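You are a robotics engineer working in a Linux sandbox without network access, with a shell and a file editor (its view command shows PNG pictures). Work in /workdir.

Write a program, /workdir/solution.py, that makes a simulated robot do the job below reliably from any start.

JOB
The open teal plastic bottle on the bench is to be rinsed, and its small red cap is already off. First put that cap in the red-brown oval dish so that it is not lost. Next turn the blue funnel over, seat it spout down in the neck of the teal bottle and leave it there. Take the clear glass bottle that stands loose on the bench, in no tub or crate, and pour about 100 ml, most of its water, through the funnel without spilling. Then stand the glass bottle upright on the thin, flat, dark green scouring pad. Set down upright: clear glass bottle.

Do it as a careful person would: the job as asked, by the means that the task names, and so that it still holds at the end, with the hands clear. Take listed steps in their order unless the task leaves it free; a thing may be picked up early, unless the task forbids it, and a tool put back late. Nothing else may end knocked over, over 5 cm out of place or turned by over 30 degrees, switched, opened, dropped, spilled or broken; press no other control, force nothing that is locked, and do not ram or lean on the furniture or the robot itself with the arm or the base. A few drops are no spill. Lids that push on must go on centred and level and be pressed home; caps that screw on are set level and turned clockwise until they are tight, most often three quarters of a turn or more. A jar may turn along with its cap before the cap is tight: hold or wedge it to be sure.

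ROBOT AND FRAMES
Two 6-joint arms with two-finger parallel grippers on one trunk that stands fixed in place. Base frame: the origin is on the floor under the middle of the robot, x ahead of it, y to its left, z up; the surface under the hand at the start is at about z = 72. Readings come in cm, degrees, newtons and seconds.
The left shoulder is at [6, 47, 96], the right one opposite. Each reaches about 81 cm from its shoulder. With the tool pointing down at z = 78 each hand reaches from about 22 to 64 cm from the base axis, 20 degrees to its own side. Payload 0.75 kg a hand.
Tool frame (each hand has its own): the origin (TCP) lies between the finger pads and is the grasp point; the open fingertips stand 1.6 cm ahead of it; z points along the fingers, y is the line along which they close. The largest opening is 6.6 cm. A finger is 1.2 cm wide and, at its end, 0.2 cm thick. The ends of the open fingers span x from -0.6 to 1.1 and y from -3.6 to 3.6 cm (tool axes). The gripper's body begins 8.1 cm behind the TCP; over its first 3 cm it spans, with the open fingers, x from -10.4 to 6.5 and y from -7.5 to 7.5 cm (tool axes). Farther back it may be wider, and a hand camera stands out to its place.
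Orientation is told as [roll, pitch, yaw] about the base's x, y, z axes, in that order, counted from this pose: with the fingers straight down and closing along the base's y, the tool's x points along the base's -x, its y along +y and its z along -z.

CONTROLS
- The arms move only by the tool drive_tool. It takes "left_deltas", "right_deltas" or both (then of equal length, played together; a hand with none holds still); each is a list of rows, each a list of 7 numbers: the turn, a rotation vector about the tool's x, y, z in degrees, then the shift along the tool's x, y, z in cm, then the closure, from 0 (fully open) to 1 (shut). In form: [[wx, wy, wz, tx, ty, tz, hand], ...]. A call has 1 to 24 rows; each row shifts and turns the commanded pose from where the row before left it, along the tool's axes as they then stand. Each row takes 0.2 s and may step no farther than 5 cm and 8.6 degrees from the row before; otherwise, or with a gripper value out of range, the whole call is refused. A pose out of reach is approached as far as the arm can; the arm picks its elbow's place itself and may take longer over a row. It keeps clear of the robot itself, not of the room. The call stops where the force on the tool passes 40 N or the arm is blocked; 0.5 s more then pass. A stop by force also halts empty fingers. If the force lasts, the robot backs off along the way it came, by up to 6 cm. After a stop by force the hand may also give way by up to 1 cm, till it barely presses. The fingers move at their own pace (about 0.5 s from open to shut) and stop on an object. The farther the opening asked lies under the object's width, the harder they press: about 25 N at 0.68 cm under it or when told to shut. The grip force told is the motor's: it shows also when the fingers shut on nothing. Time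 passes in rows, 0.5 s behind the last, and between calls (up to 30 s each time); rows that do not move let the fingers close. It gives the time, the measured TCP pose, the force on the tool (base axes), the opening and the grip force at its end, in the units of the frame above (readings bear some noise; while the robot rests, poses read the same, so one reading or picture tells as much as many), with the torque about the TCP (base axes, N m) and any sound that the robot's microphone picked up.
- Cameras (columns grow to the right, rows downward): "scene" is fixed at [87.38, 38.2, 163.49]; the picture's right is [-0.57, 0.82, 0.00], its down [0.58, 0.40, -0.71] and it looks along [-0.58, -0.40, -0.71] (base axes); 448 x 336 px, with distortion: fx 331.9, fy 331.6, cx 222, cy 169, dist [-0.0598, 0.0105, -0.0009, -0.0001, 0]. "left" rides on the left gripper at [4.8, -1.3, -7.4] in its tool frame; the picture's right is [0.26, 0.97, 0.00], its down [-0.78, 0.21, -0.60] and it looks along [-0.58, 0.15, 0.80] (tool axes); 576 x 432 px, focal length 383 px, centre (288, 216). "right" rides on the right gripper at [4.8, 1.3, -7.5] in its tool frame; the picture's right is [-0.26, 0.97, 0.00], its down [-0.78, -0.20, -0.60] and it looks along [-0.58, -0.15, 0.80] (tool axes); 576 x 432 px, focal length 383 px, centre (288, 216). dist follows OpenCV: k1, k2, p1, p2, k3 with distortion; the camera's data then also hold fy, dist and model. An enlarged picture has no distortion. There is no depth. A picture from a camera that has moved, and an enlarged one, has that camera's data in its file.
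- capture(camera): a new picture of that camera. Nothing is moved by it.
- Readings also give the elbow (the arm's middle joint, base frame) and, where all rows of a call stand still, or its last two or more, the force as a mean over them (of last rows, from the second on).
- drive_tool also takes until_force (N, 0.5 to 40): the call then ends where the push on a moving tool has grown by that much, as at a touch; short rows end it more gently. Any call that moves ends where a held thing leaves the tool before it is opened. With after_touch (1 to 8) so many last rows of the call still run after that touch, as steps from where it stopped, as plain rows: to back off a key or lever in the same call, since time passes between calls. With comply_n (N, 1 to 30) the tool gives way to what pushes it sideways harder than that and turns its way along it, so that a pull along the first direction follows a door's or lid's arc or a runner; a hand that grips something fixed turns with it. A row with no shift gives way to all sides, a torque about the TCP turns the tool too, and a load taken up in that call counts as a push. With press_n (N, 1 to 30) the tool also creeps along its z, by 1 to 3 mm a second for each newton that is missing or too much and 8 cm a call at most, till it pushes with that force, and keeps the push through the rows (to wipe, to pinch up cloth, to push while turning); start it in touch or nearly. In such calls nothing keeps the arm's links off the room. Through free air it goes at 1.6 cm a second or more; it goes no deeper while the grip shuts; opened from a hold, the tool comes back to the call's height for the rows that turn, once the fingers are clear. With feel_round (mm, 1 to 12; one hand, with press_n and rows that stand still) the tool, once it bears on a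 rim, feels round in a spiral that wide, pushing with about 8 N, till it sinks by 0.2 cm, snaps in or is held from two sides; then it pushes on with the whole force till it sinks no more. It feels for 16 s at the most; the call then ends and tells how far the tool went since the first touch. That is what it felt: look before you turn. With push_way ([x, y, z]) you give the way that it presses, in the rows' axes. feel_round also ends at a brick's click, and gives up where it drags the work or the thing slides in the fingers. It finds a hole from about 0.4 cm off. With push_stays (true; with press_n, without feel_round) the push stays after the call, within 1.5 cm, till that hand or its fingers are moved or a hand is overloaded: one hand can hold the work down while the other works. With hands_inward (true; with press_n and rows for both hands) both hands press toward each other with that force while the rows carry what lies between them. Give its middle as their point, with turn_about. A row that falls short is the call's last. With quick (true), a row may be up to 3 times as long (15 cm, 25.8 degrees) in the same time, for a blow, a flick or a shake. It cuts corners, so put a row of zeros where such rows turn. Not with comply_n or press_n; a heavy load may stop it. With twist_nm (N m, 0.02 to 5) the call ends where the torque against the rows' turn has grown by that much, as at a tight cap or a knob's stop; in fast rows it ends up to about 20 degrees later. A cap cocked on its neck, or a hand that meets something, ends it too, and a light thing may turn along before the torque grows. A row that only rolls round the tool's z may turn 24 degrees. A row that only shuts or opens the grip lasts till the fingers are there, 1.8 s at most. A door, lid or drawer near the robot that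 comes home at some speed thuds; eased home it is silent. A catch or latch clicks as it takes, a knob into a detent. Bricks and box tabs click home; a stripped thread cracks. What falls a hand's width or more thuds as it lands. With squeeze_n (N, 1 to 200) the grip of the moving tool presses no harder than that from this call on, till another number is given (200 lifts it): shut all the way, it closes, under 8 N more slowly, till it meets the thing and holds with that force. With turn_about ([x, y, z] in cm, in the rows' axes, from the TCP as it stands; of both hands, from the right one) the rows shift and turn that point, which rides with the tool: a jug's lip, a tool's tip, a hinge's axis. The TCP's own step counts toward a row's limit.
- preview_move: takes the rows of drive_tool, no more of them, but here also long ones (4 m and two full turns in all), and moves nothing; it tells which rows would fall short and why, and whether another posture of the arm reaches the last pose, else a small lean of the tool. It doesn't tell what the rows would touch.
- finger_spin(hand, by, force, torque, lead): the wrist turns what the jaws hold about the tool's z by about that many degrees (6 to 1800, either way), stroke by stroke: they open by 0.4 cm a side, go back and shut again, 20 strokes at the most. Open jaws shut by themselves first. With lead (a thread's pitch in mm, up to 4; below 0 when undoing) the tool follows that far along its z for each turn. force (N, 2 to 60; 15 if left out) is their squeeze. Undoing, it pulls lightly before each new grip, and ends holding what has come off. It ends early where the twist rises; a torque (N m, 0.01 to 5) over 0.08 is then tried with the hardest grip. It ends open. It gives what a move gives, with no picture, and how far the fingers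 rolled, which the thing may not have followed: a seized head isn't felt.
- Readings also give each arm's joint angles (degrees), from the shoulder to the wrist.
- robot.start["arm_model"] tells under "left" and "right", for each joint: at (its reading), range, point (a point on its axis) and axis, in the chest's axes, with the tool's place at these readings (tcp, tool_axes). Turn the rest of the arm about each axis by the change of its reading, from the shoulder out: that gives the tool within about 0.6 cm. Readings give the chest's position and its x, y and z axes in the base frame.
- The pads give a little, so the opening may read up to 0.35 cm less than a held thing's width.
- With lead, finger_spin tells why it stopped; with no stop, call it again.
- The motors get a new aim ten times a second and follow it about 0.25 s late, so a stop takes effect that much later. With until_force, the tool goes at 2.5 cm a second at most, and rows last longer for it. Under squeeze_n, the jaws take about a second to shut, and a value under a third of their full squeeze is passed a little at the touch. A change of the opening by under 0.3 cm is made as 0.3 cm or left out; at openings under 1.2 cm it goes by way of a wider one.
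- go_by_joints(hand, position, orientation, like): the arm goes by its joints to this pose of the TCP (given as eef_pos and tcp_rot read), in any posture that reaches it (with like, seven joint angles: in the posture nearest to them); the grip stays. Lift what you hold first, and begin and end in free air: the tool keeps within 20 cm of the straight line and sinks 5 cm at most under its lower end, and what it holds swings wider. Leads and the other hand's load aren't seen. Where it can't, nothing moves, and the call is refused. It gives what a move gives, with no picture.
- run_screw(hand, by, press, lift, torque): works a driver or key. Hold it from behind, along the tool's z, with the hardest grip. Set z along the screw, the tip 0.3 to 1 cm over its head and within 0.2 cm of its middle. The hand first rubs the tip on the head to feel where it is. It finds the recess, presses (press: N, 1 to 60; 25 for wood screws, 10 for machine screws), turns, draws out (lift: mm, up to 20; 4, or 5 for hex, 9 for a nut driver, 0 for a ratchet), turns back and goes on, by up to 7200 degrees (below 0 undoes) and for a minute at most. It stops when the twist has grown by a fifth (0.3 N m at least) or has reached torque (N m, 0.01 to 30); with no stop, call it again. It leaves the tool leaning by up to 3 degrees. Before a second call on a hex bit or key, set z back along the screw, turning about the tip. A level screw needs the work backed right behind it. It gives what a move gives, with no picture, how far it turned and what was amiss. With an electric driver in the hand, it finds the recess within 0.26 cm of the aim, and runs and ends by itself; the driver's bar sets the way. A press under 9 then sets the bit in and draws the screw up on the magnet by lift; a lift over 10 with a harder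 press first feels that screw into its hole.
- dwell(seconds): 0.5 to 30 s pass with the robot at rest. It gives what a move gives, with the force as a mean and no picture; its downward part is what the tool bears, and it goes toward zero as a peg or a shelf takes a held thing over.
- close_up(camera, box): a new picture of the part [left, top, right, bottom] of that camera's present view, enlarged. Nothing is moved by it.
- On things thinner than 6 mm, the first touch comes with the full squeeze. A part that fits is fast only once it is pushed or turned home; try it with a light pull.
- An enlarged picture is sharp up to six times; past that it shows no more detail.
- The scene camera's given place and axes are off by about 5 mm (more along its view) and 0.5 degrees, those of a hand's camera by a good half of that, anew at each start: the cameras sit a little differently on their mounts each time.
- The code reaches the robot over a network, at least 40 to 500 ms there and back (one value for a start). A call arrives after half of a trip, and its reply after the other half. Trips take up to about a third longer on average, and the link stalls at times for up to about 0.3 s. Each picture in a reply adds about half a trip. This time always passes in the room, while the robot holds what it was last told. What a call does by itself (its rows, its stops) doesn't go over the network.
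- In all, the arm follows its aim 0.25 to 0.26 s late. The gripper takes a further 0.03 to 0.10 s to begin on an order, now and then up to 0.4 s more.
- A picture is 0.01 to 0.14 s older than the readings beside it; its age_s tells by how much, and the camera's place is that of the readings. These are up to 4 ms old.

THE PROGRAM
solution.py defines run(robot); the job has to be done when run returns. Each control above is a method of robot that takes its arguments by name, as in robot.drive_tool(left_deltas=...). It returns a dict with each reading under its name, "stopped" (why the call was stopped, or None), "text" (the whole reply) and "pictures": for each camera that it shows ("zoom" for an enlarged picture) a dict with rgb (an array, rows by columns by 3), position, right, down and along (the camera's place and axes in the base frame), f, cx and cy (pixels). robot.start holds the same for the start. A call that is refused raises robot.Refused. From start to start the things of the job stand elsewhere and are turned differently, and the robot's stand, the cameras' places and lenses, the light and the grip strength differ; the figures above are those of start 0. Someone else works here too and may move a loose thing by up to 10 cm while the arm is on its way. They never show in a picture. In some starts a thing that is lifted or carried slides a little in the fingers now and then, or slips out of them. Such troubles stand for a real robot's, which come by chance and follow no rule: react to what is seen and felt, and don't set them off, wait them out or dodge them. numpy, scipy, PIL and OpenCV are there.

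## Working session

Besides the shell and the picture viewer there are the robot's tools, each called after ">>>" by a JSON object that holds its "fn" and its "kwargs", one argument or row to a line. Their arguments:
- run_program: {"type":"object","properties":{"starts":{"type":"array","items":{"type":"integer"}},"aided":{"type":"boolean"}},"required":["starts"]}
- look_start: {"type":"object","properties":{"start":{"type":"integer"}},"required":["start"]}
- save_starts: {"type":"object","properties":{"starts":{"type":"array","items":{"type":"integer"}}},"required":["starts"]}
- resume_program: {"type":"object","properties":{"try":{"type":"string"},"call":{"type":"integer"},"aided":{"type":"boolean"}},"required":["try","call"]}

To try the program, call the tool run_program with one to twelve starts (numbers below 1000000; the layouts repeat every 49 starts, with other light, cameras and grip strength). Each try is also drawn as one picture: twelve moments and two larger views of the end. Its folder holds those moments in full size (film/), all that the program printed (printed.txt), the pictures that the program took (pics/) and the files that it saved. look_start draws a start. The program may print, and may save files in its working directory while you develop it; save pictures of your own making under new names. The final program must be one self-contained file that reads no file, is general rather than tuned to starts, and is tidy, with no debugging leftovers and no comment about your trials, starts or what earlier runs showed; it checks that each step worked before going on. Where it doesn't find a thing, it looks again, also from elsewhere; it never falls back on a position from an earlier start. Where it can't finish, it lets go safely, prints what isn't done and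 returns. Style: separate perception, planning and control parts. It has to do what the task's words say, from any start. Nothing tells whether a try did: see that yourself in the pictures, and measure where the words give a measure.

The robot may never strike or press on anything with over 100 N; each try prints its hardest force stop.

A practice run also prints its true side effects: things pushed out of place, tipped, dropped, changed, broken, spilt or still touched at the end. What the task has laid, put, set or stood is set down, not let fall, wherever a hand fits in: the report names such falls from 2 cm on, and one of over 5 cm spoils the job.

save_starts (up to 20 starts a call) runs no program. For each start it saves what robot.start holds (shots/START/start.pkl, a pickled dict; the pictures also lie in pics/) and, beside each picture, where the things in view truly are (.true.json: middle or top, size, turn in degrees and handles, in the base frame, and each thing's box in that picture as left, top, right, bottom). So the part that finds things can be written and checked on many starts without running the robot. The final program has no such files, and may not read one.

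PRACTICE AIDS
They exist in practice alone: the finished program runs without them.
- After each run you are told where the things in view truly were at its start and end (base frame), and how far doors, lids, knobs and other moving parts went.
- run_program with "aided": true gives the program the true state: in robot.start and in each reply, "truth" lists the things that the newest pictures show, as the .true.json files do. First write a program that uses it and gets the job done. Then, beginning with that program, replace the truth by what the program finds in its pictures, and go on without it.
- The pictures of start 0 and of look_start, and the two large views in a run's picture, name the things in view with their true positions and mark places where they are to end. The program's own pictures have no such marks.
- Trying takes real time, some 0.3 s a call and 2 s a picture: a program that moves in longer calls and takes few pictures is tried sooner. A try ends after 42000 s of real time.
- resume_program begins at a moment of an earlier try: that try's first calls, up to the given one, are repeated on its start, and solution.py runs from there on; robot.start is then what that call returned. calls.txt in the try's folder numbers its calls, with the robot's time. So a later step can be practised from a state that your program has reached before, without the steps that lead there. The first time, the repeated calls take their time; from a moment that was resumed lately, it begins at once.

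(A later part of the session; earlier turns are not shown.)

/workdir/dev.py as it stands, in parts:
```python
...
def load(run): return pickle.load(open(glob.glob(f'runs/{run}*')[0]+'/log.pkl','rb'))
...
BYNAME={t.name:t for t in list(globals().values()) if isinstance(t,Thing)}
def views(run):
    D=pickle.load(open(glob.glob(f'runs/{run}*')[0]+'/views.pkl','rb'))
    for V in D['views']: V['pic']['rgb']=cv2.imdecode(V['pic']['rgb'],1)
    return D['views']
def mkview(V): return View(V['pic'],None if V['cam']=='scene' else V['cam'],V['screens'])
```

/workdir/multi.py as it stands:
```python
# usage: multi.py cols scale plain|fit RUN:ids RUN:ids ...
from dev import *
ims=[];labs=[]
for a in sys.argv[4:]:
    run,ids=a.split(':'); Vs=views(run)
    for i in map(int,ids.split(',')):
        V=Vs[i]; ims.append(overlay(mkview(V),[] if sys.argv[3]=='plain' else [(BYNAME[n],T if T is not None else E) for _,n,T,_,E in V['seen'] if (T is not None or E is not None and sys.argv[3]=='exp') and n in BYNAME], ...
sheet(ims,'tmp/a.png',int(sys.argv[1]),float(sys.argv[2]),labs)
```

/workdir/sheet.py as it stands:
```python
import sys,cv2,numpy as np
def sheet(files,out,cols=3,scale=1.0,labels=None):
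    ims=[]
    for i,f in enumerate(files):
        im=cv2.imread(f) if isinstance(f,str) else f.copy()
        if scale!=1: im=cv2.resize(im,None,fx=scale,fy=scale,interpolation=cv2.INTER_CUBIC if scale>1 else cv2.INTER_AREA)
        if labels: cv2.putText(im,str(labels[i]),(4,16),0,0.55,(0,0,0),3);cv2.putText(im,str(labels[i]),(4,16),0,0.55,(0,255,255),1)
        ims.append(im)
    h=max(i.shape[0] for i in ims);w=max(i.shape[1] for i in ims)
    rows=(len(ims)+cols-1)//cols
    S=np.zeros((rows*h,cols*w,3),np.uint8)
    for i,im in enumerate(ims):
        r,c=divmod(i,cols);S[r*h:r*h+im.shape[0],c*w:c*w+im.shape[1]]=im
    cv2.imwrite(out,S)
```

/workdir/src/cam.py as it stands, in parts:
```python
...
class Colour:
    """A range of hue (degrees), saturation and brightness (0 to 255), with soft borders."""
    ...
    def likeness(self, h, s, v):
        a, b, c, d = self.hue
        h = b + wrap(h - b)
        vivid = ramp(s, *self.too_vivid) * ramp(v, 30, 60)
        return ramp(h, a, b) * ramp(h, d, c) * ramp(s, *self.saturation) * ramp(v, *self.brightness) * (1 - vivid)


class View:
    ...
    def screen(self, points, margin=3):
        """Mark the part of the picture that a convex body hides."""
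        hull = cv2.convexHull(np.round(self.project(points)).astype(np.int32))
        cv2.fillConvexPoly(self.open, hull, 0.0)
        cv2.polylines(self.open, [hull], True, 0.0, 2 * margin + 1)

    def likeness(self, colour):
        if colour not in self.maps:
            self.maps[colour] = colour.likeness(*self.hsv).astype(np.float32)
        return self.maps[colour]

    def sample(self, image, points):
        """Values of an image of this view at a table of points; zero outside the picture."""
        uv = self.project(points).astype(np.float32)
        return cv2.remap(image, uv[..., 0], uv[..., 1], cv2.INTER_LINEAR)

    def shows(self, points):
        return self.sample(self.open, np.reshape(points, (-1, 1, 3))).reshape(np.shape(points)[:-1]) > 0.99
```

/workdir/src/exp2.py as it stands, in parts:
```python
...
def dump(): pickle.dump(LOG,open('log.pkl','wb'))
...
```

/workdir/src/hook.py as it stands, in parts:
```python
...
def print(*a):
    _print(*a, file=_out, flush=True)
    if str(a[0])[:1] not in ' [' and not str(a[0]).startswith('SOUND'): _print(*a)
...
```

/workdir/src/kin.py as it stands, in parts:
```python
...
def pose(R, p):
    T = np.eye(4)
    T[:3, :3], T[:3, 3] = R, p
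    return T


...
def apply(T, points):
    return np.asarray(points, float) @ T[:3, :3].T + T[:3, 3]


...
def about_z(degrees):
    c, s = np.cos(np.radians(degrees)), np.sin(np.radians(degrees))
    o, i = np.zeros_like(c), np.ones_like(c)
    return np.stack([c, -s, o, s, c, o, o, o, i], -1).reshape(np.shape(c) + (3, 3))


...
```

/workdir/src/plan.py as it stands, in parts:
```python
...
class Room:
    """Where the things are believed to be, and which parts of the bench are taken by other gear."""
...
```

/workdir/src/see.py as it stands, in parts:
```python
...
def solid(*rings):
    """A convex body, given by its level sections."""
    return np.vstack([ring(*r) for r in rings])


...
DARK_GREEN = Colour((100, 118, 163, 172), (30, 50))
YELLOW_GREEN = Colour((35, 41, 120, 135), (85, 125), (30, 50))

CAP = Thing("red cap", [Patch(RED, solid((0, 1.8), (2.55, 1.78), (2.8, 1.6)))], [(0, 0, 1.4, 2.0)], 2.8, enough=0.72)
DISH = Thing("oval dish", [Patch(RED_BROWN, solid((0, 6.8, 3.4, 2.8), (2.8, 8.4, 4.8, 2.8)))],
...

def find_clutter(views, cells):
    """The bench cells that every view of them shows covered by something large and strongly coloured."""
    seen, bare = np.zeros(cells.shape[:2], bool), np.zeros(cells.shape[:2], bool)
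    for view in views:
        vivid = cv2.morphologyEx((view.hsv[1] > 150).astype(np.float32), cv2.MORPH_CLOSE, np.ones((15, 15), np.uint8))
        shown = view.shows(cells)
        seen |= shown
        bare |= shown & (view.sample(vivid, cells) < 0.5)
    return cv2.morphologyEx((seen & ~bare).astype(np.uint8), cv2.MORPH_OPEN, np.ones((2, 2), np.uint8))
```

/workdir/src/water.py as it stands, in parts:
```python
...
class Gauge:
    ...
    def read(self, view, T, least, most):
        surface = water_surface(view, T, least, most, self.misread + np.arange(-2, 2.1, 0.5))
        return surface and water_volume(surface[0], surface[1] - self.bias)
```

```bash
cd /workdir && for s in 58 61 62 63 64; do echo "=== $s"; grep -v "spot" runs/029_start$s/trace.txt | cut -c1-170 | tail -22; done
```

```text
=== 58
[53s c33] let_go left  
  v11 c40 left track oval dish: [25.88 12.35 71.76] ax [ 0. -0.  1.] sup 0.79 vis 0.41 
  cap in dish None
  plan left (array([62., 21., 99.,  3., 69., 15.]), array([ 8.8, 19.5, 13.6,  4.3, 23.8])) 0.1s
  v12 c42 left track oval dish: [25.89 11.38 71.88] ax [-0.01 -0.03  1.  ] sup 0.75 vis 0.81 
  cap in dish (array([0.74, 0.9 , 0.47]), np.float64(0.99))
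[66s c42] seat_funnel
[66s c42] pick left funnel   
[66s c42] inspect left funnel
  plan left (array([54., 14., 92., -3., 59., 10.]), array([14.8, 19.1, 22.4, 18.5, 22.8])) 0.1s
  plan left (array([ 38.,  47., 116., -23., -68.,   7.]), array([ 4.7, 36.4,  3.9, 12.2, 13.2])) 0.1s
[75s c45] close_in left funnel  
  v14 c47 left track funnel: [45.71  1.77 71.92] ax [-0.01 -0.01  1.  ] sup 0.94 vis 0.39 
  v15 c50 left track funnel: [45.78  1.84 71.88] ax [-0.02 -0.01  1.  ] sup 0.90 vis 0.46 
  v16 c52 left track funnel: [45.85  1.75 71.94] ax [-0.01 -0.01  1.  ] sup 0.84 vis 0.49 
[92s c60] line_up left right  teal bottle   
  plan left None 0.0s
Giving up: there is no way to bring the funnel to its place.
[92s c60] put_back left
  plan left (array([ 35.,  44.,  96., -56., -58.,  33.]), array([ 8.9, 30.9,  7.1, 20.7, 12.9])) 0.1s
[99s c64] let_go left    
Not done: seat the funnel in the teal bottle; pour 100 ml through the funnel; stand the glass bottle on the pad.
=== 61
[0s c0] survey
  plan left (array([ 44., -16.,  88.,   0., 108.,  -1.]), array([46. , 36.2, 42.1, 31.5, 10.1])) 0.0s
  plan right (array([ 53.,  -1.,  73.,   0., 109.,  38.]), array([46. , 33.7, 42.2, 32.1, 10.2])) 0.0s
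[4s c5] cap_into_dish
[4s c5] inspect left oval dish
  plan left (array([ 56., -14., 132.,  -4.,  47.,  13.]), array([17.3, 33.7, 19.3,  9.2,  6.2])) 0.1s
[10s c7] pick left red cap   
[10s c7] inspect left red cap
  plan left (array([ 66.,   4., 113.,  -2.,  48.,   7.]), array([16.1, 22. , 18.8,  8.2,  7.8])) 0.1s
  plan left (array([61., 45., 62.,  0., 73.,  1.]), array([10.2, 17.3, 10.8, 10.9,  7.6])) 0.2s
[17s c10] close_in left red cap  
  v8 c12 left track red cap: [32.02 -0.1  71.07] ax [0.02 0.   1.  ] sup 0.95 vis 0.84 
  v9 c15 left track red cap: [32.07 -0.06 71.51] ax [ 0.03 -0.    1.  ] sup 0.90 vis 1.00 
  plan left None 0.0s
Giving up: there is no way to bring the red cap to its place.
[37s c25] put_back left
  plan left None 0.0s
Giving up: there is no way to bring the red cap to its place.
Not done: put the cap in the dish; seat the funnel in the teal bottle; pour 100 ml through the funnel; stand the glass bottle on the pad.
=== 62
[0s c0] survey
  plan left (array([ 44., -16.,  89.,   0., 108.,  -1.]), array([46. , 28.2, 42.1, 31.5, 10.1])) 0.0s
  plan right (array([ 57.,   7.,  63.,   0., 111.,  57.]), array([46. , 29.1, 42.1, 32.4, 10.1])) 0.0s
[4s c5] cap_into_dish
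[4s c5] inspect left oval dish
  plan left (array([ 64.,   0., 117., -11.,  50.,  40.]), array([16.2, 22.5, 19.1,  9.9,  6.5])) 0.1s
[10s c7] pick left red cap   
[10s c7] inspect left red cap
  plan left (array([ 55.,   1., 117.,   2.,  47.,  -6.]), array([14.6, 21.5, 18.8, 10.6,  5.8])) 0.1s
  plan left None 0.1s
Giving up: there is no way to take hold of the red cap.
Not done: put the cap in the dish; seat the funnel in the teal bottle; pour 100 ml through the funnel; stand the glass bottle on the pad.
=== 63
  v26 c94 right track teal bottle: [ 34.1  -15.77  71.27] ax [0.04 0.01 1.  ] sup 0.92 vis 0.50 
  v27 c95 scene track funnel: [ 34.87 -17.57 104.75] ax [ 0.04 -0.07 -1.  ] sup 0.71 vis 1.00 
  v27 c95 scene track teal bottle: [ 34.01 -18.99  70.5 ] ax [0.02 0.01 1.  ] sup 0.70 vis 1.00 
  OFFSET funnel -> teal bottle [-0.16  0.51  3.76] expected [ 0.   -0.    3.75]
[163s c95] pour
[163s c95] pick right glass bottle   
[163s c95] inspect right glass bottle
  plan right (array([  -1.,  -19.,  131.,   13.,   76., -125.]), array([11.1, 46. , 22.2, 13.2, 21.4])) 0.1s
  plan right (array([   4.,   48.,   98.,   32.,   98., -162.]), array([ 8.9, 46. ,  4.4, 12.5, 10.7])) 0.1s
[171s c98] close_in right glass bottle  
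  v29 c100 right track glass bottle: [ 24.52 -30.6   73.19] ax [ 0.03 -0.02  1.  ] sup 0.97 vis 1.00 
  v30 c103 right track glass bottle: [ 24.44 -30.66  73.1 ] ax [ 0.04 -0.02  1.  ] sup 0.96 vis 0.90 
  v31 c105 right track glass bottle: [ 24.39 -30.68  73.01] ax [ 0.04 -0.02  1.  ] sup 0.98 vis 0.76 
[189s c114] line_up right left  funnel   
  plan right None 0.6s
Giving up: there is no way to bring the glass bottle to its place.
[189s c114] put_back right
  plan right (array([  12.,   25.,  121.,   39.,   96., -158.]), array([ 7.2, 46. ,  8.3,  4.2, 12.8])) 0.1s
  v32 c116 in hand: [ 0.54  0.   -0.63]
STOP 119 stopped in row 9 (right hand): the force on the tool changed by as much as was asked; the commanded pose now lies on the row's line, as far along as the tool got
[196s c119] let_go right    
Not done: pour 100 ml through the funnel; stand the glass bottle on the pad.
=== 64
[0s c0] survey
  plan left (array([ 44., -17.,  89.,   0., 108.,  -1.]), array([46. , 27.6, 42.2, 31.5, 10.2])) 0.0s
  plan right (array([ 57.,   7.,  62.,   0., 111.,  57.]), array([46. , 28.8, 42.1, 32.3, 10.1])) 0.0s
[4s c5] cap_into_dish
[4s c5] inspect left oval dish
  plan left (array([ 65.,   8., 107., -14.,  56.,  57.]), array([17.9, 19.6, 19.1, 11.5,  5.8])) 0.1s
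[10s c7] pick left red cap   
[10s c7] inspect left red cap
  plan left (array([ 69.,  18.,  94., -11.,  57.,  45.]), array([17.5, 13.5, 18.8, 10. ,  9.1])) 0.1s
  plan left (array([ 56.,  50.,  53.,  -0.,  77., 161.]), array([ 7.3, 15.1, 10.8, 15.5,  2.1])) 0.2s
[22s c11] close_in left red cap  
  v8 c13 left track red cap: [36.75  0.15 71.32] ax [ 0.02 -0.    1.  ] sup 0.99 vis 1.00 
  v9 c16 left track red cap: [36.76  0.16 71.53] ax [-0.01  0.01  1.  ] sup 1.00 vis 1.00 
  plan left None 0.0s
Giving up: there is no way to bring the red cap to its place.
[44s c28] put_back left
  plan left None 0.0s
Giving up: there is no way to bring the red cap to its place.
Not done: put the cap in the dish; seat the funnel in the teal bottle; pour 100 ml through the funnel; stand the glass bottle on the pad.
```

```bash
cd /workdir && ls tmp/*.pkl; ls shots | tr '\n' ' '; python - <<'E'
import pickle
L=pickle.load(open('tmp/lay.pkl','rb'))
print(type(L), len(L))
k=list(L)[0] if isinstance(L,dict) else 0
print(L[k])
E
ls shots/0 shots/0/pics shots/3 shots/3/pics; cat t_scene.py
```

```text
tmp/lay.pkl
0 1 10 11 12 13 14 15 16 17 18 19 2 20 21 22 23 24 25 26 27 28 29 3 30 31 32 33 34 35 36 37 38 39 4 40 41 42 43 44 45 46 47 48 5 6 7 8 9 <class 'dict'> 49
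{'teal bottle': array([[ 6.39819365e-01, -7.68503764e-01,  5.75713110e-03,
         4.06558162e+01],
       [ 7.68511871e-01,  6.39834540e-01,  1.12473478e-03,
        -1.65159251e-01],
       [-4.54797424e-03,  3.70479650e-03,  9.99982795e-01,
         7.18497687e+01],
       [ 0.00000000e+00,  0.00000000e+00,  0.00000000e+00,
         1.00000000e+00]]), 'glass bottle': array([[ 9.99998839e-01, -4.65663864e-04, -1.45090105e-03,
         3.21700468e+01],
       [ 4.64451514e-04,  9.99999543e-01, -8.35809123e-04,
        -3.01461481e+01],
       [ 1.45128959e-03,  8.35134280e-04,  9.99998598e-01,
         7.19037189e+01],
       [ 0.00000000e+00,  0.00000000e+00,  0.00000000e+00,
         1.00000000e+00]]), 'funnel': array([[ 9.99299361e-01,  3.70473807e-02,  5.31779335e-03,
         5.24792537e+01],
       [-3.70624577e-02,  9.99309125e-01,  2.76518634e-03,
         2.08292847e+01],
       [-5.21167651e-03, -2.96033943e-03,  9.99982037e-01,
         7.21763086e+01],
       [ 0.00000000e+00,  0.00000000e+00,  0.00000000e+00,
         1.00000000e+00]]), 'oval dish': array([[-8.10033054e-02, -9.96713491e-01,  8.25479562e-04,
         2.70873495e+01],
       [ 9.96713638e-01, -8.10027444e-02,  6.91748972e-04,
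         2.55003619e+01],
       [-6.22609422e-04,  8.78800691e-04,  9.99999420e-01,
         7.18868296e+01],
       [ 0.00000000e+00,  0.00000000e+00,  0.00000000e+00,
         1.00000000e+00]]), 'red cap': array([[ 9.99124168e-01,  4.18239392e-02,  1.28651640e-03,
         3.25340864e+01],
       [-4.18241155e-02,  9.99124983e-01,  1.10439766e-04,
         4.91833426e+00],
       [-1.28077165e-03, -1.64150450e-04,  9.99999166e-01,
         7.18398256e+01],
       [ 0.00000000e+00,  0.00000000e+00,  0.00000000e+00,
         1.00000000e+00]]), 'scouring pad': array([[ 1.28198068e-01, -9.91746762e-01, -1.90123616e-03,
         6.18337554e+01],
       [ 9.91747268e-01,  1.28194538e-01,  1.87518848e-03,
        -1.34270118e+01],
       [-1.61598401e-03, -2.12594131e-03,  9.99996434e-01,
         7.22173506e+01],
       [ 0.00000000e+00,  0.00000000e+00,  0.00000000e+00,
         1.00000000e+00]])}
shots/0:
pics
start.pkl

shots/0/pics:
000_left.json
000_left.png
000_left.true.json
000_right.json
000_right.png
000_right.true.json
000_scene.json
000_scene.png
000_scene.true.json

shots/3:
pics
start.pkl

shots/3/pics:
000_left.json
000_left.png
000_right.json
000_right.png
000_scene.json
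000_scene.png
from dev import *
import time
TH=[CAP,DISH,FUNNEL,BOTTLE,GLASS,PAD]; NM=['lid','soap dish','funnel','thick bleach bottle','dirty bottle','scouring pad']
G=np.stack(np.meshgrid(np.arange(18,74,1.),np.arange(-50,54,1.),[72.]),-1).reshape(-1,3)
ims=[]
for s in [int(a) for a in sys.argv[1].split(',')]:
    S=pickle.load(open(f'shots/{s}/start.pkl','rb')); v=View(S['pictures']['scene']); t0=time.time()
    tf=glob.glob(f'shots/{s}/pics/*scene.true.json'); tr={}
    if tf:
        d=json.load(open(tf[0])); d=d if isinstance(d,list) else d['things']; tr={t['name']:t for t in d}
    items=[]; out=f'{s:2d}'
    for th,nm in zip(TH,NM):
        c=[fit(v,th,T,(2,0.5,1)) for T in search(v,th,G)]
        c.sort(key=lambda a:-a.support)
        if not c: out+=' | none'; continue
        items.append((th,c[0].T)); out+=f' | {c[0].support:.2f}/{c[1].support if len(c)>1 else 0:.2f}'
        if nm in tr:
            e=c[0].T[:2,3]-np.array(tr[nm]['centre'][:2])+(about_z(tr[nm]['yaw'])[:2,0] if nm=='funnel' else 0); out+=f' {e[0]:.1f},{e[1]:.1f}'
    print(out,round(time.time()-t0,1)); 
    u=v.project(np.array([45,0,80.])).astype(int); im=overlay(v,items,2.2); x0=int(np.clip(u[0]*2.2-260,0,im.shape[1]-520)); y0=int(np.clip(u[1]*2.2-170,0,im.shape[0]-340)); ims.append(im[y0:y0+340,x0:x0+520])
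sheet(ims[:12],'tmp/a.png',3,1,sys.argv[1].split(','))
```

```bash
cd /workdir && python - <<'E'
import pickle, numpy as np, glob, json
L=pickle.load(open('tmp/lay.pkl','rb'))
names=['red cap','oval dish','funnel','teal bottle','glass bottle','scouring pad']
print('   '+' | '.join(f'{n:>12}' for n in names))
for s in range(49):
    print(f'{s:2d} '+' | '.join((f'{L[s][n][0,3]:5.1f} {L[s][n][1,3]:6.1f}' if n in L[s] else ' '*12) for n in names))
E
ls runs | tr '\n' ' '; ls runs/029_start58
```

```text
        red cap |    oval dish |       funnel |  teal bottle | glass bottle | scouring pad
 0  32.5    4.9 |  27.1   25.5 |  52.5   20.8 |  40.7   -0.2 |  32.2  -30.1 |  61.8  -13.4
 1  36.6    1.1 |  33.9   20.4 |  55.6    8.8 |  41.3  -15.0 |  29.5  -26.2 |  65.4  -17.2
 2  32.2    4.8 |  29.2   27.6 |  49.2    7.6 |  33.6  -13.8 |              |  61.3  -13.8
 3  32.4    4.4 |  29.6   17.3 |  56.4    4.4 |  41.2   -9.4 |  45.1  -25.7 |  61.7  -14.1
 4  31.4   -0.9 |              |  55.3   10.4 |  39.9  -12.0 |  31.3  -41.0 |  60.7  -19.3
 5  32.3   16.7 |  25.6   32.8 |  46.3   38.1 |  39.4   -0.5 |  42.5  -20.0 |  61.6   -2.4
 6  31.8    0.3 |  24.8   12.5 |  55.0   12.8 |  44.0  -12.3 |  28.5  -29.4 |  60.9  -18.0
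 7  31.2    3.8 |  25.7   28.3 |  49.1   16.1 |  27.1  -12.4 |  44.0  -34.5 |  60.9  -14.7
 8  26.0   10.0 |  25.0   30.0 |  48.3   12.5 |  38.4  -10.3 |  21.0  -28.1 |  54.9   -8.6
 9  30.5    1.9 |  24.1   13.6 |  45.5    3.7 |  30.9   -9.2 |  30.1  -18.8 |  59.6  -16.7
10  36.3   -1.1 |  30.6   13.3 |  56.6    2.2 |  49.4  -25.7 |  39.1  -47.1 |  66.1  -19.5
11  31.9    9.4 |  26.6   29.3 |  45.9   26.4 |  53.0    5.5 |  31.2  -30.6 |  61.2   -8.8
12  32.9    0.5 |  35.2   14.9 |  56.2   10.2 |  43.3  -21.6 |  30.2  -24.0 |  61.9  -17.9
13  38.3    0.1 |  37.3   12.2 |  56.2   15.0 |  35.2   -9.5 |              |             
14  31.2   -0.6 |  26.6   23.1 |  54.8   11.7 |  34.4  -18.2 |              |  58.6  -18.9
15  36.8    0.6 |  38.3   12.2 |  52.4   17.7 |  41.7  -14.9 |  35.3  -43.1 |  66.0  -17.8
16  37.5    6.0 |  32.0   20.4 |  55.4   24.7 |  52.4    4.0 |  51.2  -31.0 |  67.0  -12.2
17              |              |  45.3    8.7 |  31.7  -11.2 |              |  54.7  -18.0
18  26.5    9.3 |  27.4   23.3 |  47.4   20.1 |  41.0   -9.6 |  33.9  -31.7 |  55.0   -9.4
19  30.3    4.9 |  29.0   19.3 |  50.0    9.9 |  31.2  -11.7 |  42.3  -15.4 |  59.2  -13.5
20  32.1    4.4 |  24.9   18.3 |  45.3   14.1 |  40.5  -12.5 |  33.6  -40.1 |  61.2  -13.9
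21  37.6    0.0 |              |  52.0    3.2 |  39.7  -16.3 |  40.0  -30.2 |  66.8  -18.4
22  34.3    5.7 |  38.9   26.1 |  55.3    9.0 |  40.2   -9.3 |  43.0  -27.6 |             
23  32.4    4.7 |  40.7   27.1 |  55.6   11.0 |  30.2   -8.5 |  36.2  -25.6 |  60.5  -13.7
24  26.6    0.2 |  26.8   13.0 |  48.2   18.8 |  33.7  -12.4 |  28.8  -38.7 |  55.9  -17.8
25  31.4    6.1 |  24.0   18.9 |  53.6   15.3 |  41.5   -1.7 |  35.8  -21.7 |  60.2  -12.5
26  30.8    0.1 |  28.5   20.0 |  54.1   11.9 |  54.0   -4.5 |  31.1  -19.8 |  60.4  -17.9
27  32.9    5.9 |  24.3   29.7 |  56.6   13.0 |  38.7  -15.9 |              |  61.7  -12.4
28  37.7   -1.1 |  37.6   21.5 |  55.8   12.4 |  55.9   -3.6 |  34.7  -39.3 |  66.9  -19.2
29  31.6   14.5 |  23.7   38.6 |  56.1   21.7 |  49.6   -6.1 |  43.7  -27.2 |  60.6   -4.0
30  31.7    4.6 |  25.4   19.5 |  53.9    3.4 |  45.8  -10.7 |              |  61.2  -13.9
31  36.6    5.0 |  31.1   28.5 |  52.0   26.4 |  54.0   -5.7 |  29.5  -30.6 |  66.0  -13.2
32  28.2    8.7 |  23.9   21.8 |  48.6   19.1 |  42.7  -11.8 |  32.5  -14.6 |  57.5   -9.7
33  29.8   10.6 |  25.2   28.5 |  50.6   20.8 |  38.4   -9.4 |  41.7  -32.2 |  59.1   -8.0
34  35.9    4.4 |  31.2   20.8 |  60.9   10.3 |  48.4  -14.4 |  42.5  -42.2 |  65.4  -13.8
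35  36.0    5.4 |  43.4   24.1 |  62.6   15.0 |  40.0  -14.4 |  31.1  -35.0 |  62.3  -12.8
36  36.7    4.4 |  32.6   27.6 |  55.9   19.0 |  48.3  -10.9 |  50.9  -34.9 |  65.4  -14.3
37  34.3   -1.5 |  31.3   10.6 |  50.8   19.7 |  54.8   -6.8 |  41.5  -19.8 |  62.7  -20.1
38  36.1    4.7 |  30.0   18.1 |  50.3   11.3 |  40.0  -16.2 |  30.0  -20.6 |  65.3  -14.3
39  26.4   -0.5 |  22.0   21.0 |  46.6    5.6 |  30.6   -9.9 |  26.8  -47.1 |  55.7  -19.0
40  36.9    1.0 |  36.8   28.1 |  59.8    5.6 |  53.0  -17.6 |  36.7  -24.0 |  66.1  -17.8
41  25.9   10.2 |  22.2   32.7 |  42.1   23.4 |  35.6  -14.4 |  40.1  -34.0 |             
42  31.0    5.2 |  32.1   16.9 |  52.0   23.6 |  46.7   -3.7 |  43.2  -40.9 |  60.2  -13.3
43  31.4    5.8 |  24.9   22.6 |  46.2   11.9 |  42.5  -13.8 |  40.0  -27.4 |  59.2  -12.9
44  38.1   -0.9 |  38.2   18.7 |              |  54.1   -2.9 |              |  67.2  -19.2
45              |  27.3   24.0 |  53.0   18.4 |  50.9    3.0 |  48.9  -37.4 |  64.5  -18.6
46  32.2    0.2 |  38.5   18.9 |  55.6    6.2 |  36.2  -10.8 |  40.8  -39.9 |  59.4  -18.0
47  35.7    0.3 |  28.4   23.9 |  49.3   15.7 |  45.7   -7.3 |  42.0  -30.9 |  65.4  -18.3
48  35.6    5.6 |  36.0   21.4 |  53.7   11.7 |  43.6   -8.6 |  49.0  -26.3 |  65.0  -13.0
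002_start1 005_start0 006_start0 007_start16 008_start16 009_start16 010_start16 011_start0 011_start16 011_start5 012_start16 012_start5 013_start16 014_start16 015_start16 016_start16 017_start16 018_start16 019_start16 020_start16 021_start16 022_start16 023_start16 024_start16 025_start16 026_start49 026_start54 026_start60 026_start72 027_start50 027_start51 027_start52 027_start53 027_start55 027_start56 028_start52 028_start55 028_start56 029_start57 029_start58 029_start59 029_start61 029_start62 029_start63 029_start64 029_start66 calls.txt
film
film.png
pics
printed.txt
solution.py
trace.txt
views.pkl
```

```bash
cd /workdir && cat > t_clut.py <<'E'
from dev import *
L=pickle.load(open('tmp/lay.pkl','rb'))
ims=[];labs=[]
for d in sorted(glob.glob('runs/02[679]_*')):
    try: D=pickle.load(open(d+'/views.pkl','rb'))
    except Exception as e: continue
    if 'free' not in D: continue
    s=int(d.split('start')[1]); f=D['free']
    im=np.zeros(f.shape+(3,),np.uint8); im[:]=np.clip(f*12,0,120)[...,None]+60; im[f==0]=(0,0,200)
    im=cv2.resize(im,None,fx=4,fy=4,interpolation=cv2.INTER_NEAREST)
    tr=D['views'][0]['truth'] or []
    for n,T in L[s%49].items():
        cv2.circle(im,(int((T[1,3]+90)*2),int(T[0,3]*2)),5,{'teal bottle':(160,160,0),'glass bottle':(255,255,255),'funnel':(255,0,0),'red cap':(0,0,255),'oval dish':(30,60,140),'scouring pad':(0,160,0)}[n],-1)
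    ims.append(np.ascontiguousarray(im[::-1,::-1])); labs.append(str(s))
sheet(ims,'tmp/a.png',4,1,labs)
E
python t_clut.py; python - <<'E'
import pickle
D=pickle.load(open('/workdir/runs/029_start61/views.pkl','rb'))
for t in D['views'][0]['truth']: print({k:v for k,v in t.items() if k!='box'})
E
```

```text
(no output)
```

View /workdir/tmp/a.png

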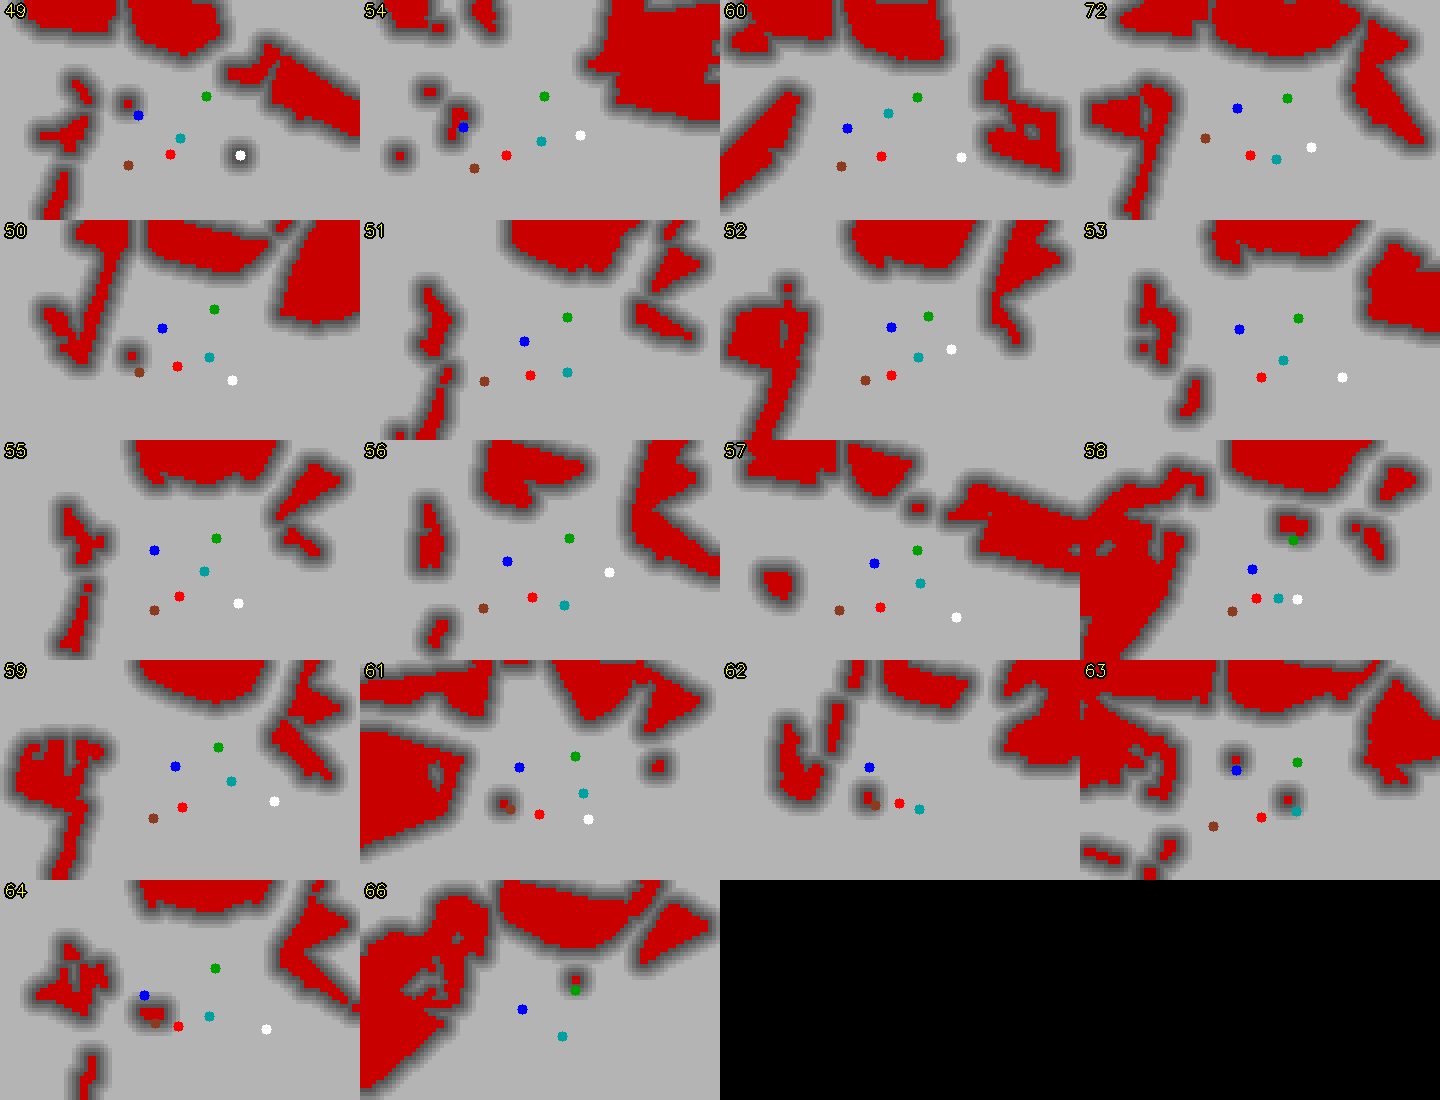

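```bash
cd /workdir && python multi.py 3 0.8 plain 029_start61:3,4,5 029_start63:3,4,5 029_start58:3,4,5 && python - <<'E'
import pickle
D=pickle.load(open('/workdir/runs/029_start61/views.pkl','rb'))
for i in range(6):
  print(i,D['views'][i]['cam'],len(D['views'][i]['truth'] or []))
for t in D['views'][5]['truth']: print({k:v for k,v in t.items() if k!='box'})
E
```

```text
0 scene 0
1 scene 0
2 scene 0
3 left 7
4 right 7
5 scene 7
{'name': 'lid', 'centre': [32.0, 0.0, 73.4], 'size': [3.6, 3.6, 2.8], 'yaw': -90.0, 'tilt': 0, 'foot_top_z': [72.0, 74.8]}
{'name': 'soap dish', 'centre': [34.7, 14.6, 73.5], 'size': [16.8, 9.6, 3.0], 'yaw': 159.0, 'tilt': 0, 'foot_top_z': [72.0, 75.0]}
{'name': 'funnel', 'centre': [56.1, 10.9, 78.2], 'size': [13.5, 11.5, 12.5], 'yaw': 59.0, 'tilt': 0, 'foot_top_z': [72.0, 84.5]}
{'name': 'thick bleach bottle', 'centre': [42.6, -22.1, 85.1], 'size': [8.8, 7.0, 26.3], 'yaw': -161.0, 'tilt': 0, 'foot_top_z': [72.0, 98.3]}
{'name': 'dirty bottle', 'centre': [29.3, -24.8, 83.4], 'size': [5.9, 5.6, 22.8], 'yaw': 36.0, 'tilt': 0, 'foot_top_z': [72.0, 94.8]}
{'name': 'scouring pad', 'centre': [61.1, -18.6, 72.3], 'corners': [[66.1, -13.3, 72.3], [57.5, -11.5, 72.3], [55.7, -23.8, 72.3], [64.4, -25.7, 72.5]], 'top_z': 72.5, 'own_corners': [[57.5, -11.5, 72.3], [55.7, -23.8, 72.3], [64.4, -25.7, 72.5], [66.1, -13.3, 72.3]], 'lies_open': 1.0}
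{'name': 'seat pad', 'centre': [51.0, 60.3, 107.3], 'corners': [[67.6, 73.3, 107.4], [43.9, 81.4, 107.3], [33.7, 48.0, 107.5], [57.4, 39.9, 107.3]], 'top_z': 107.5, 'own_corners': [[43.9, 81.4, 107.3], [33.7, 48.0, 107.5], [57.4, 39.9, 107.3], [67.6, 73.3, 107.4]], 'lies_open': 1.0}
```

View /workdir/tmp/a.png

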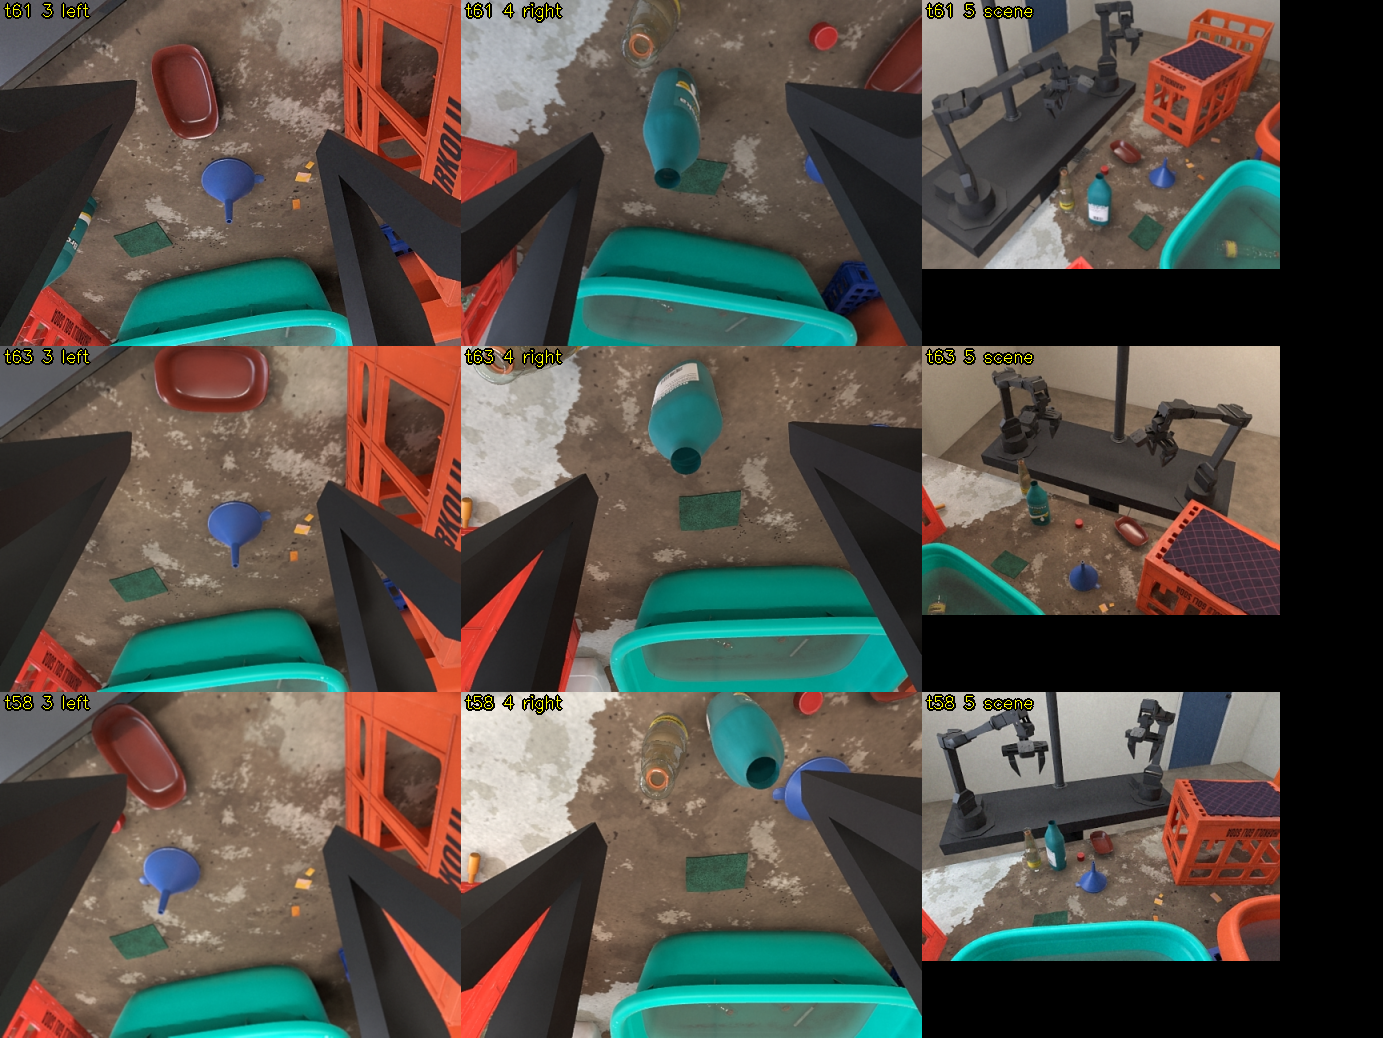

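```bash
cd /workdir && python - <<'E'
import re
s=open('src/see.py').read()
i=s.index('def find_clutter')
s=s[:i]+'''def find_clutter(views, cells, poses):
    """The bench cells that every view of them shows covered by crates or tubs, which are large and strongly coloured.

    `poses` are those of the job's things, which do not count."""
    seen, bare = np.zeros(cells.shape[:2], bool), np.zeros(cells.shape[:2], bool)
    for view in views:
        for thing, T in poses.items():
            view.screen(apply(T, np.vstack(thing.patches[0].bodies or [solid((0, 3), (thing.height, 2))])), 8 if view.hand else 3)
        gear = np.zeros_like(view.open)
        for colour in GEAR_COLOURS:
            vivid = cv2.morphologyEx(np.uint8(view.likeness(colour) * view.open > 0.5), cv2.MORPH_OPEN, np.ones((3, 3), np.uint8))
            for contour in cv2.findContours(vivid, cv2.RETR_EXTERNAL, cv2.CHAIN_APPROX_SIMPLE)[0]:
                if cv2.contourArea(cv2.convexHull(contour)) > (0.06 * view.f) ** 2:
                    cv2.fillConvexPoly(gear, cv2.convexHull(contour), 1.0)
        shown = view.shows(cells)
        seen |= shown
        bare |= shown & (view.sample(gear, cells) < 0.5)
    for T in poses.values():
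        bare |= np.linalg.norm(cells - T[:3, 3], axis=-1) < 10
    return cv2.morphologyEx(np.uint8(seen & ~bare), cv2.MORPH_OPEN, np.ones((3, 3), np.uint8))
'''
s=s.replace('''YELLOW_GREEN = Colour((35, 41, 120, 135), (85, 125), (30, 50))
''','''YELLOW_GREEN = Colour((35, 41, 120, 135), (85, 125), (30, 50))
GEAR_COLOURS = Colour((-20, -10, 20, 26), (140, 170)), Colour((140, 150, 240, 250), (130, 160))
''')
open('src/see.py','w').write(s)
E
cat > t_clut.py <<'E'
from dev import *
ims=[];labs=[];out={}
for d in sorted(glob.glob('runs/02[679]_*')) if len(sys.argv)<2 else sorted(glob.glob(f'runs/{sys.argv[1]}*')):
    try: Vs=views(d[5:])
    except Exception as e: continue
    s=int(d.split('start')[1])
    poses={}
    for V in Vs[3:6]:
        for f,n,T,*_ in V['seen']:
            if T is not None and (V['cam']=='scene' or BYNAME[n] not in poses): poses[BYNAME[n]]=pose(about_z(np.degrees(np.arctan2(T[1,0],T[0,0]))),[*T[:2,3],72])
    f=find_clutter([mkview(V) for V in Vs[3:6]],Room.CELLS,poses); out[s]=f
    im=np.zeros(f.shape+(3,),np.uint8); im[:]=180; im[f>0]=(0,0,200)
    im=cv2.resize(im,None,fx=4,fy=4,interpolation=cv2.INTER_NEAREST)
    P=lambda p:(int((p[1]+90)*2+2),int(p[0]*2+2))
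    for t in sum([V['truth'] or [] for V in Vs[3:6]],[]):
        if t['name']=='seat pad': cv2.polylines(im,[np.array([P(c) for c in t['corners']])],True,(0,0,0),1)
    for th,T in poses.items():
        cv2.circle(im,P(T[:3,3]),5,{'teal bottle':(160,160,0),'glass bottle':(255,255,255),'funnel':(255,0,0),'red cap':(0,0,255),'oval dish':(30,60,140),'scouring pad':(0,160,0)}[th.name],-1)
    ims.append(np.ascontiguousarray(im[::-1,::-1])); labs.append(str(s))
sheet(ims,'tmp/a.png',4,1,labs); pickle.dump(out,open('tmp/clut.pkl','wb'))
E
python t_clut.py
```

```text
(no output)
```

View /workdir/tmp/a.png

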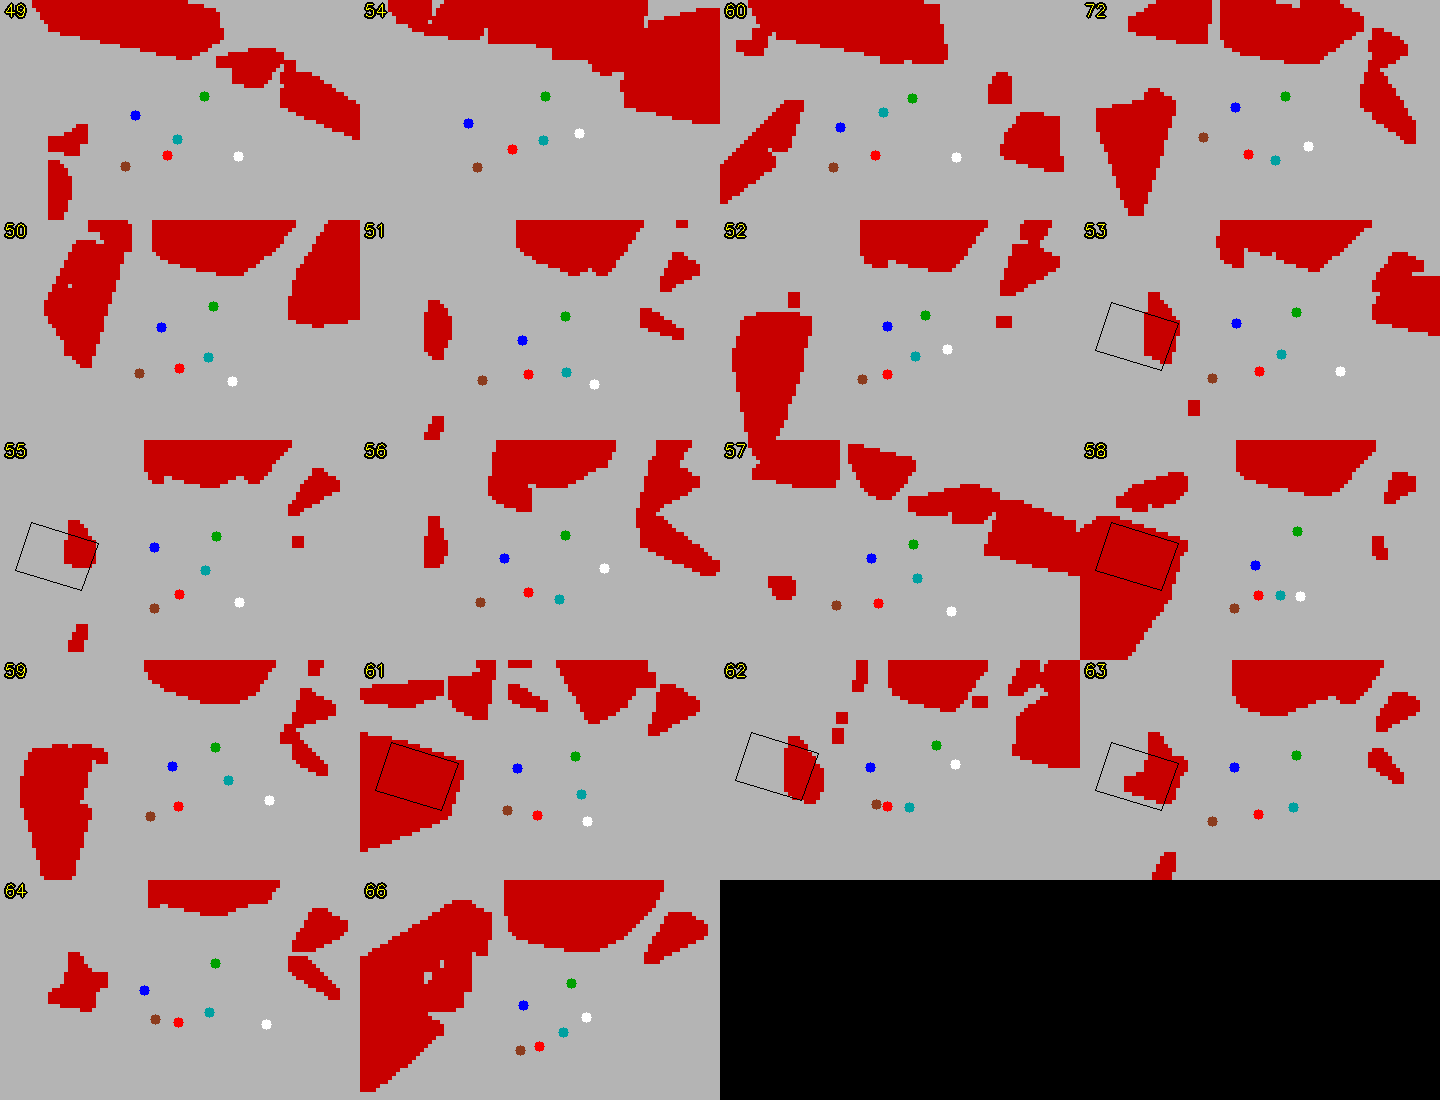

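```bash
cd /workdir && python multi.py 3 0.7 fit 026_start54:3,4,5 029_start57:3,4,5 029_start62:3,4,5; grep spot runs/029_start62/trace.txt | head -16 | cut -c1-150
```

```text
  v3 c3 left spot funnel: [54.16 10.44 71.68] ax [0.01 0.03 1.  ] sup 0.92 vis 1.00 err [-0.92 -4.36]
  v3 c3 left spot oval dish: [34.55  9.41 72.67] ax [-0.03 -0.01  1.  ] sup 0.93 vis 0.68 err [-1.75 -2.39]
  v3 c3 left spot scouring pad: [ 62.99 -24.62  72.67] ax [-0.03  0.09  1.  ] sup 0.97 vis 1.00 err [-3.11 -6.02]
  v4 c4 right spot teal bottle: [35.39 -5.71 72.16] ax [-0.1  -0.05  0.99] sup 0.64 vis 0.84 err [0.69 4.19]
  v4 c4 right spot glass bottle: [ 56.17 -22.4   72.43] ax [-0.03 -0.03  1.  ] sup 0.82 vis 1.00 err [-0.23  5.1 ]
  v4 c4 right spot red cap: [35.93  5.   71.44] ax [ 0.03 -0.01  1.  ] sup 0.91 vis 1.00 err [-1.07  5.  ]
  v4 c4 right spot scouring pad: [ 64.77 -12.92  73.12] ax [0.   0.04 1.  ] sup 0.99 vis 1.00 err [-1.33  5.68]
  v5 c5 scene spot glass bottle: [ 56.64 -28.74  72.02] ax [-0.  0.  1.] sup 0.74 vis 1.00 err [ 0.24 -1.24]
  v5 c5 scene spot funnel: [55.19 13.8  71.89] ax [0. 0. 1.] sup 0.95 vis 1.00 err [ 0.1 -1. ]
  v5 c5 scene spot oval dish: [36.59 10.93 72.15] ax [-0.  0.  1.] sup 0.62 vis 1.00 err [ 0.29 -0.87]
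  v5 c5 scene spot scouring pad: [ 66.09 -19.41  72.1 ] ax [-0.01  0.01  1.  ] sup 0.99 vis 1.00 err [-0.01 -0.81]
  v6 c7 left spot funnel: [54.71 12.52 72.04] ax [-0.01  0.02  1.  ] sup 0.91 vis 1.00 err [-0.38 -2.27]
  v6 c7 left spot oval dish: [35.39 10.53 72.3 ] ax [0.01 0.06 1.  ] sup 0.79 vis 0.94 err [-0.91 -1.27]
  v6 c7 left spot scouring pad: [ 64.9  -22.48  72.1 ] ax [-0.01  0.06  1.  ] sup 0.98 vis 0.71 err [-1.2  -3.88]
  v7 c9 left spot glass bottle: [ 54.71 -31.27  73.31] ax [ 0.02 -0.    1.  ] sup 0.96 vis 1.00 err [-1.69 -3.77]
  v7 c9 left spot oval dish: [35.66 10.67 72.88] ax [-0.01  0.02  1.  ] sup 0.87 vis 0.88 err [-0.64 -1.13]
```

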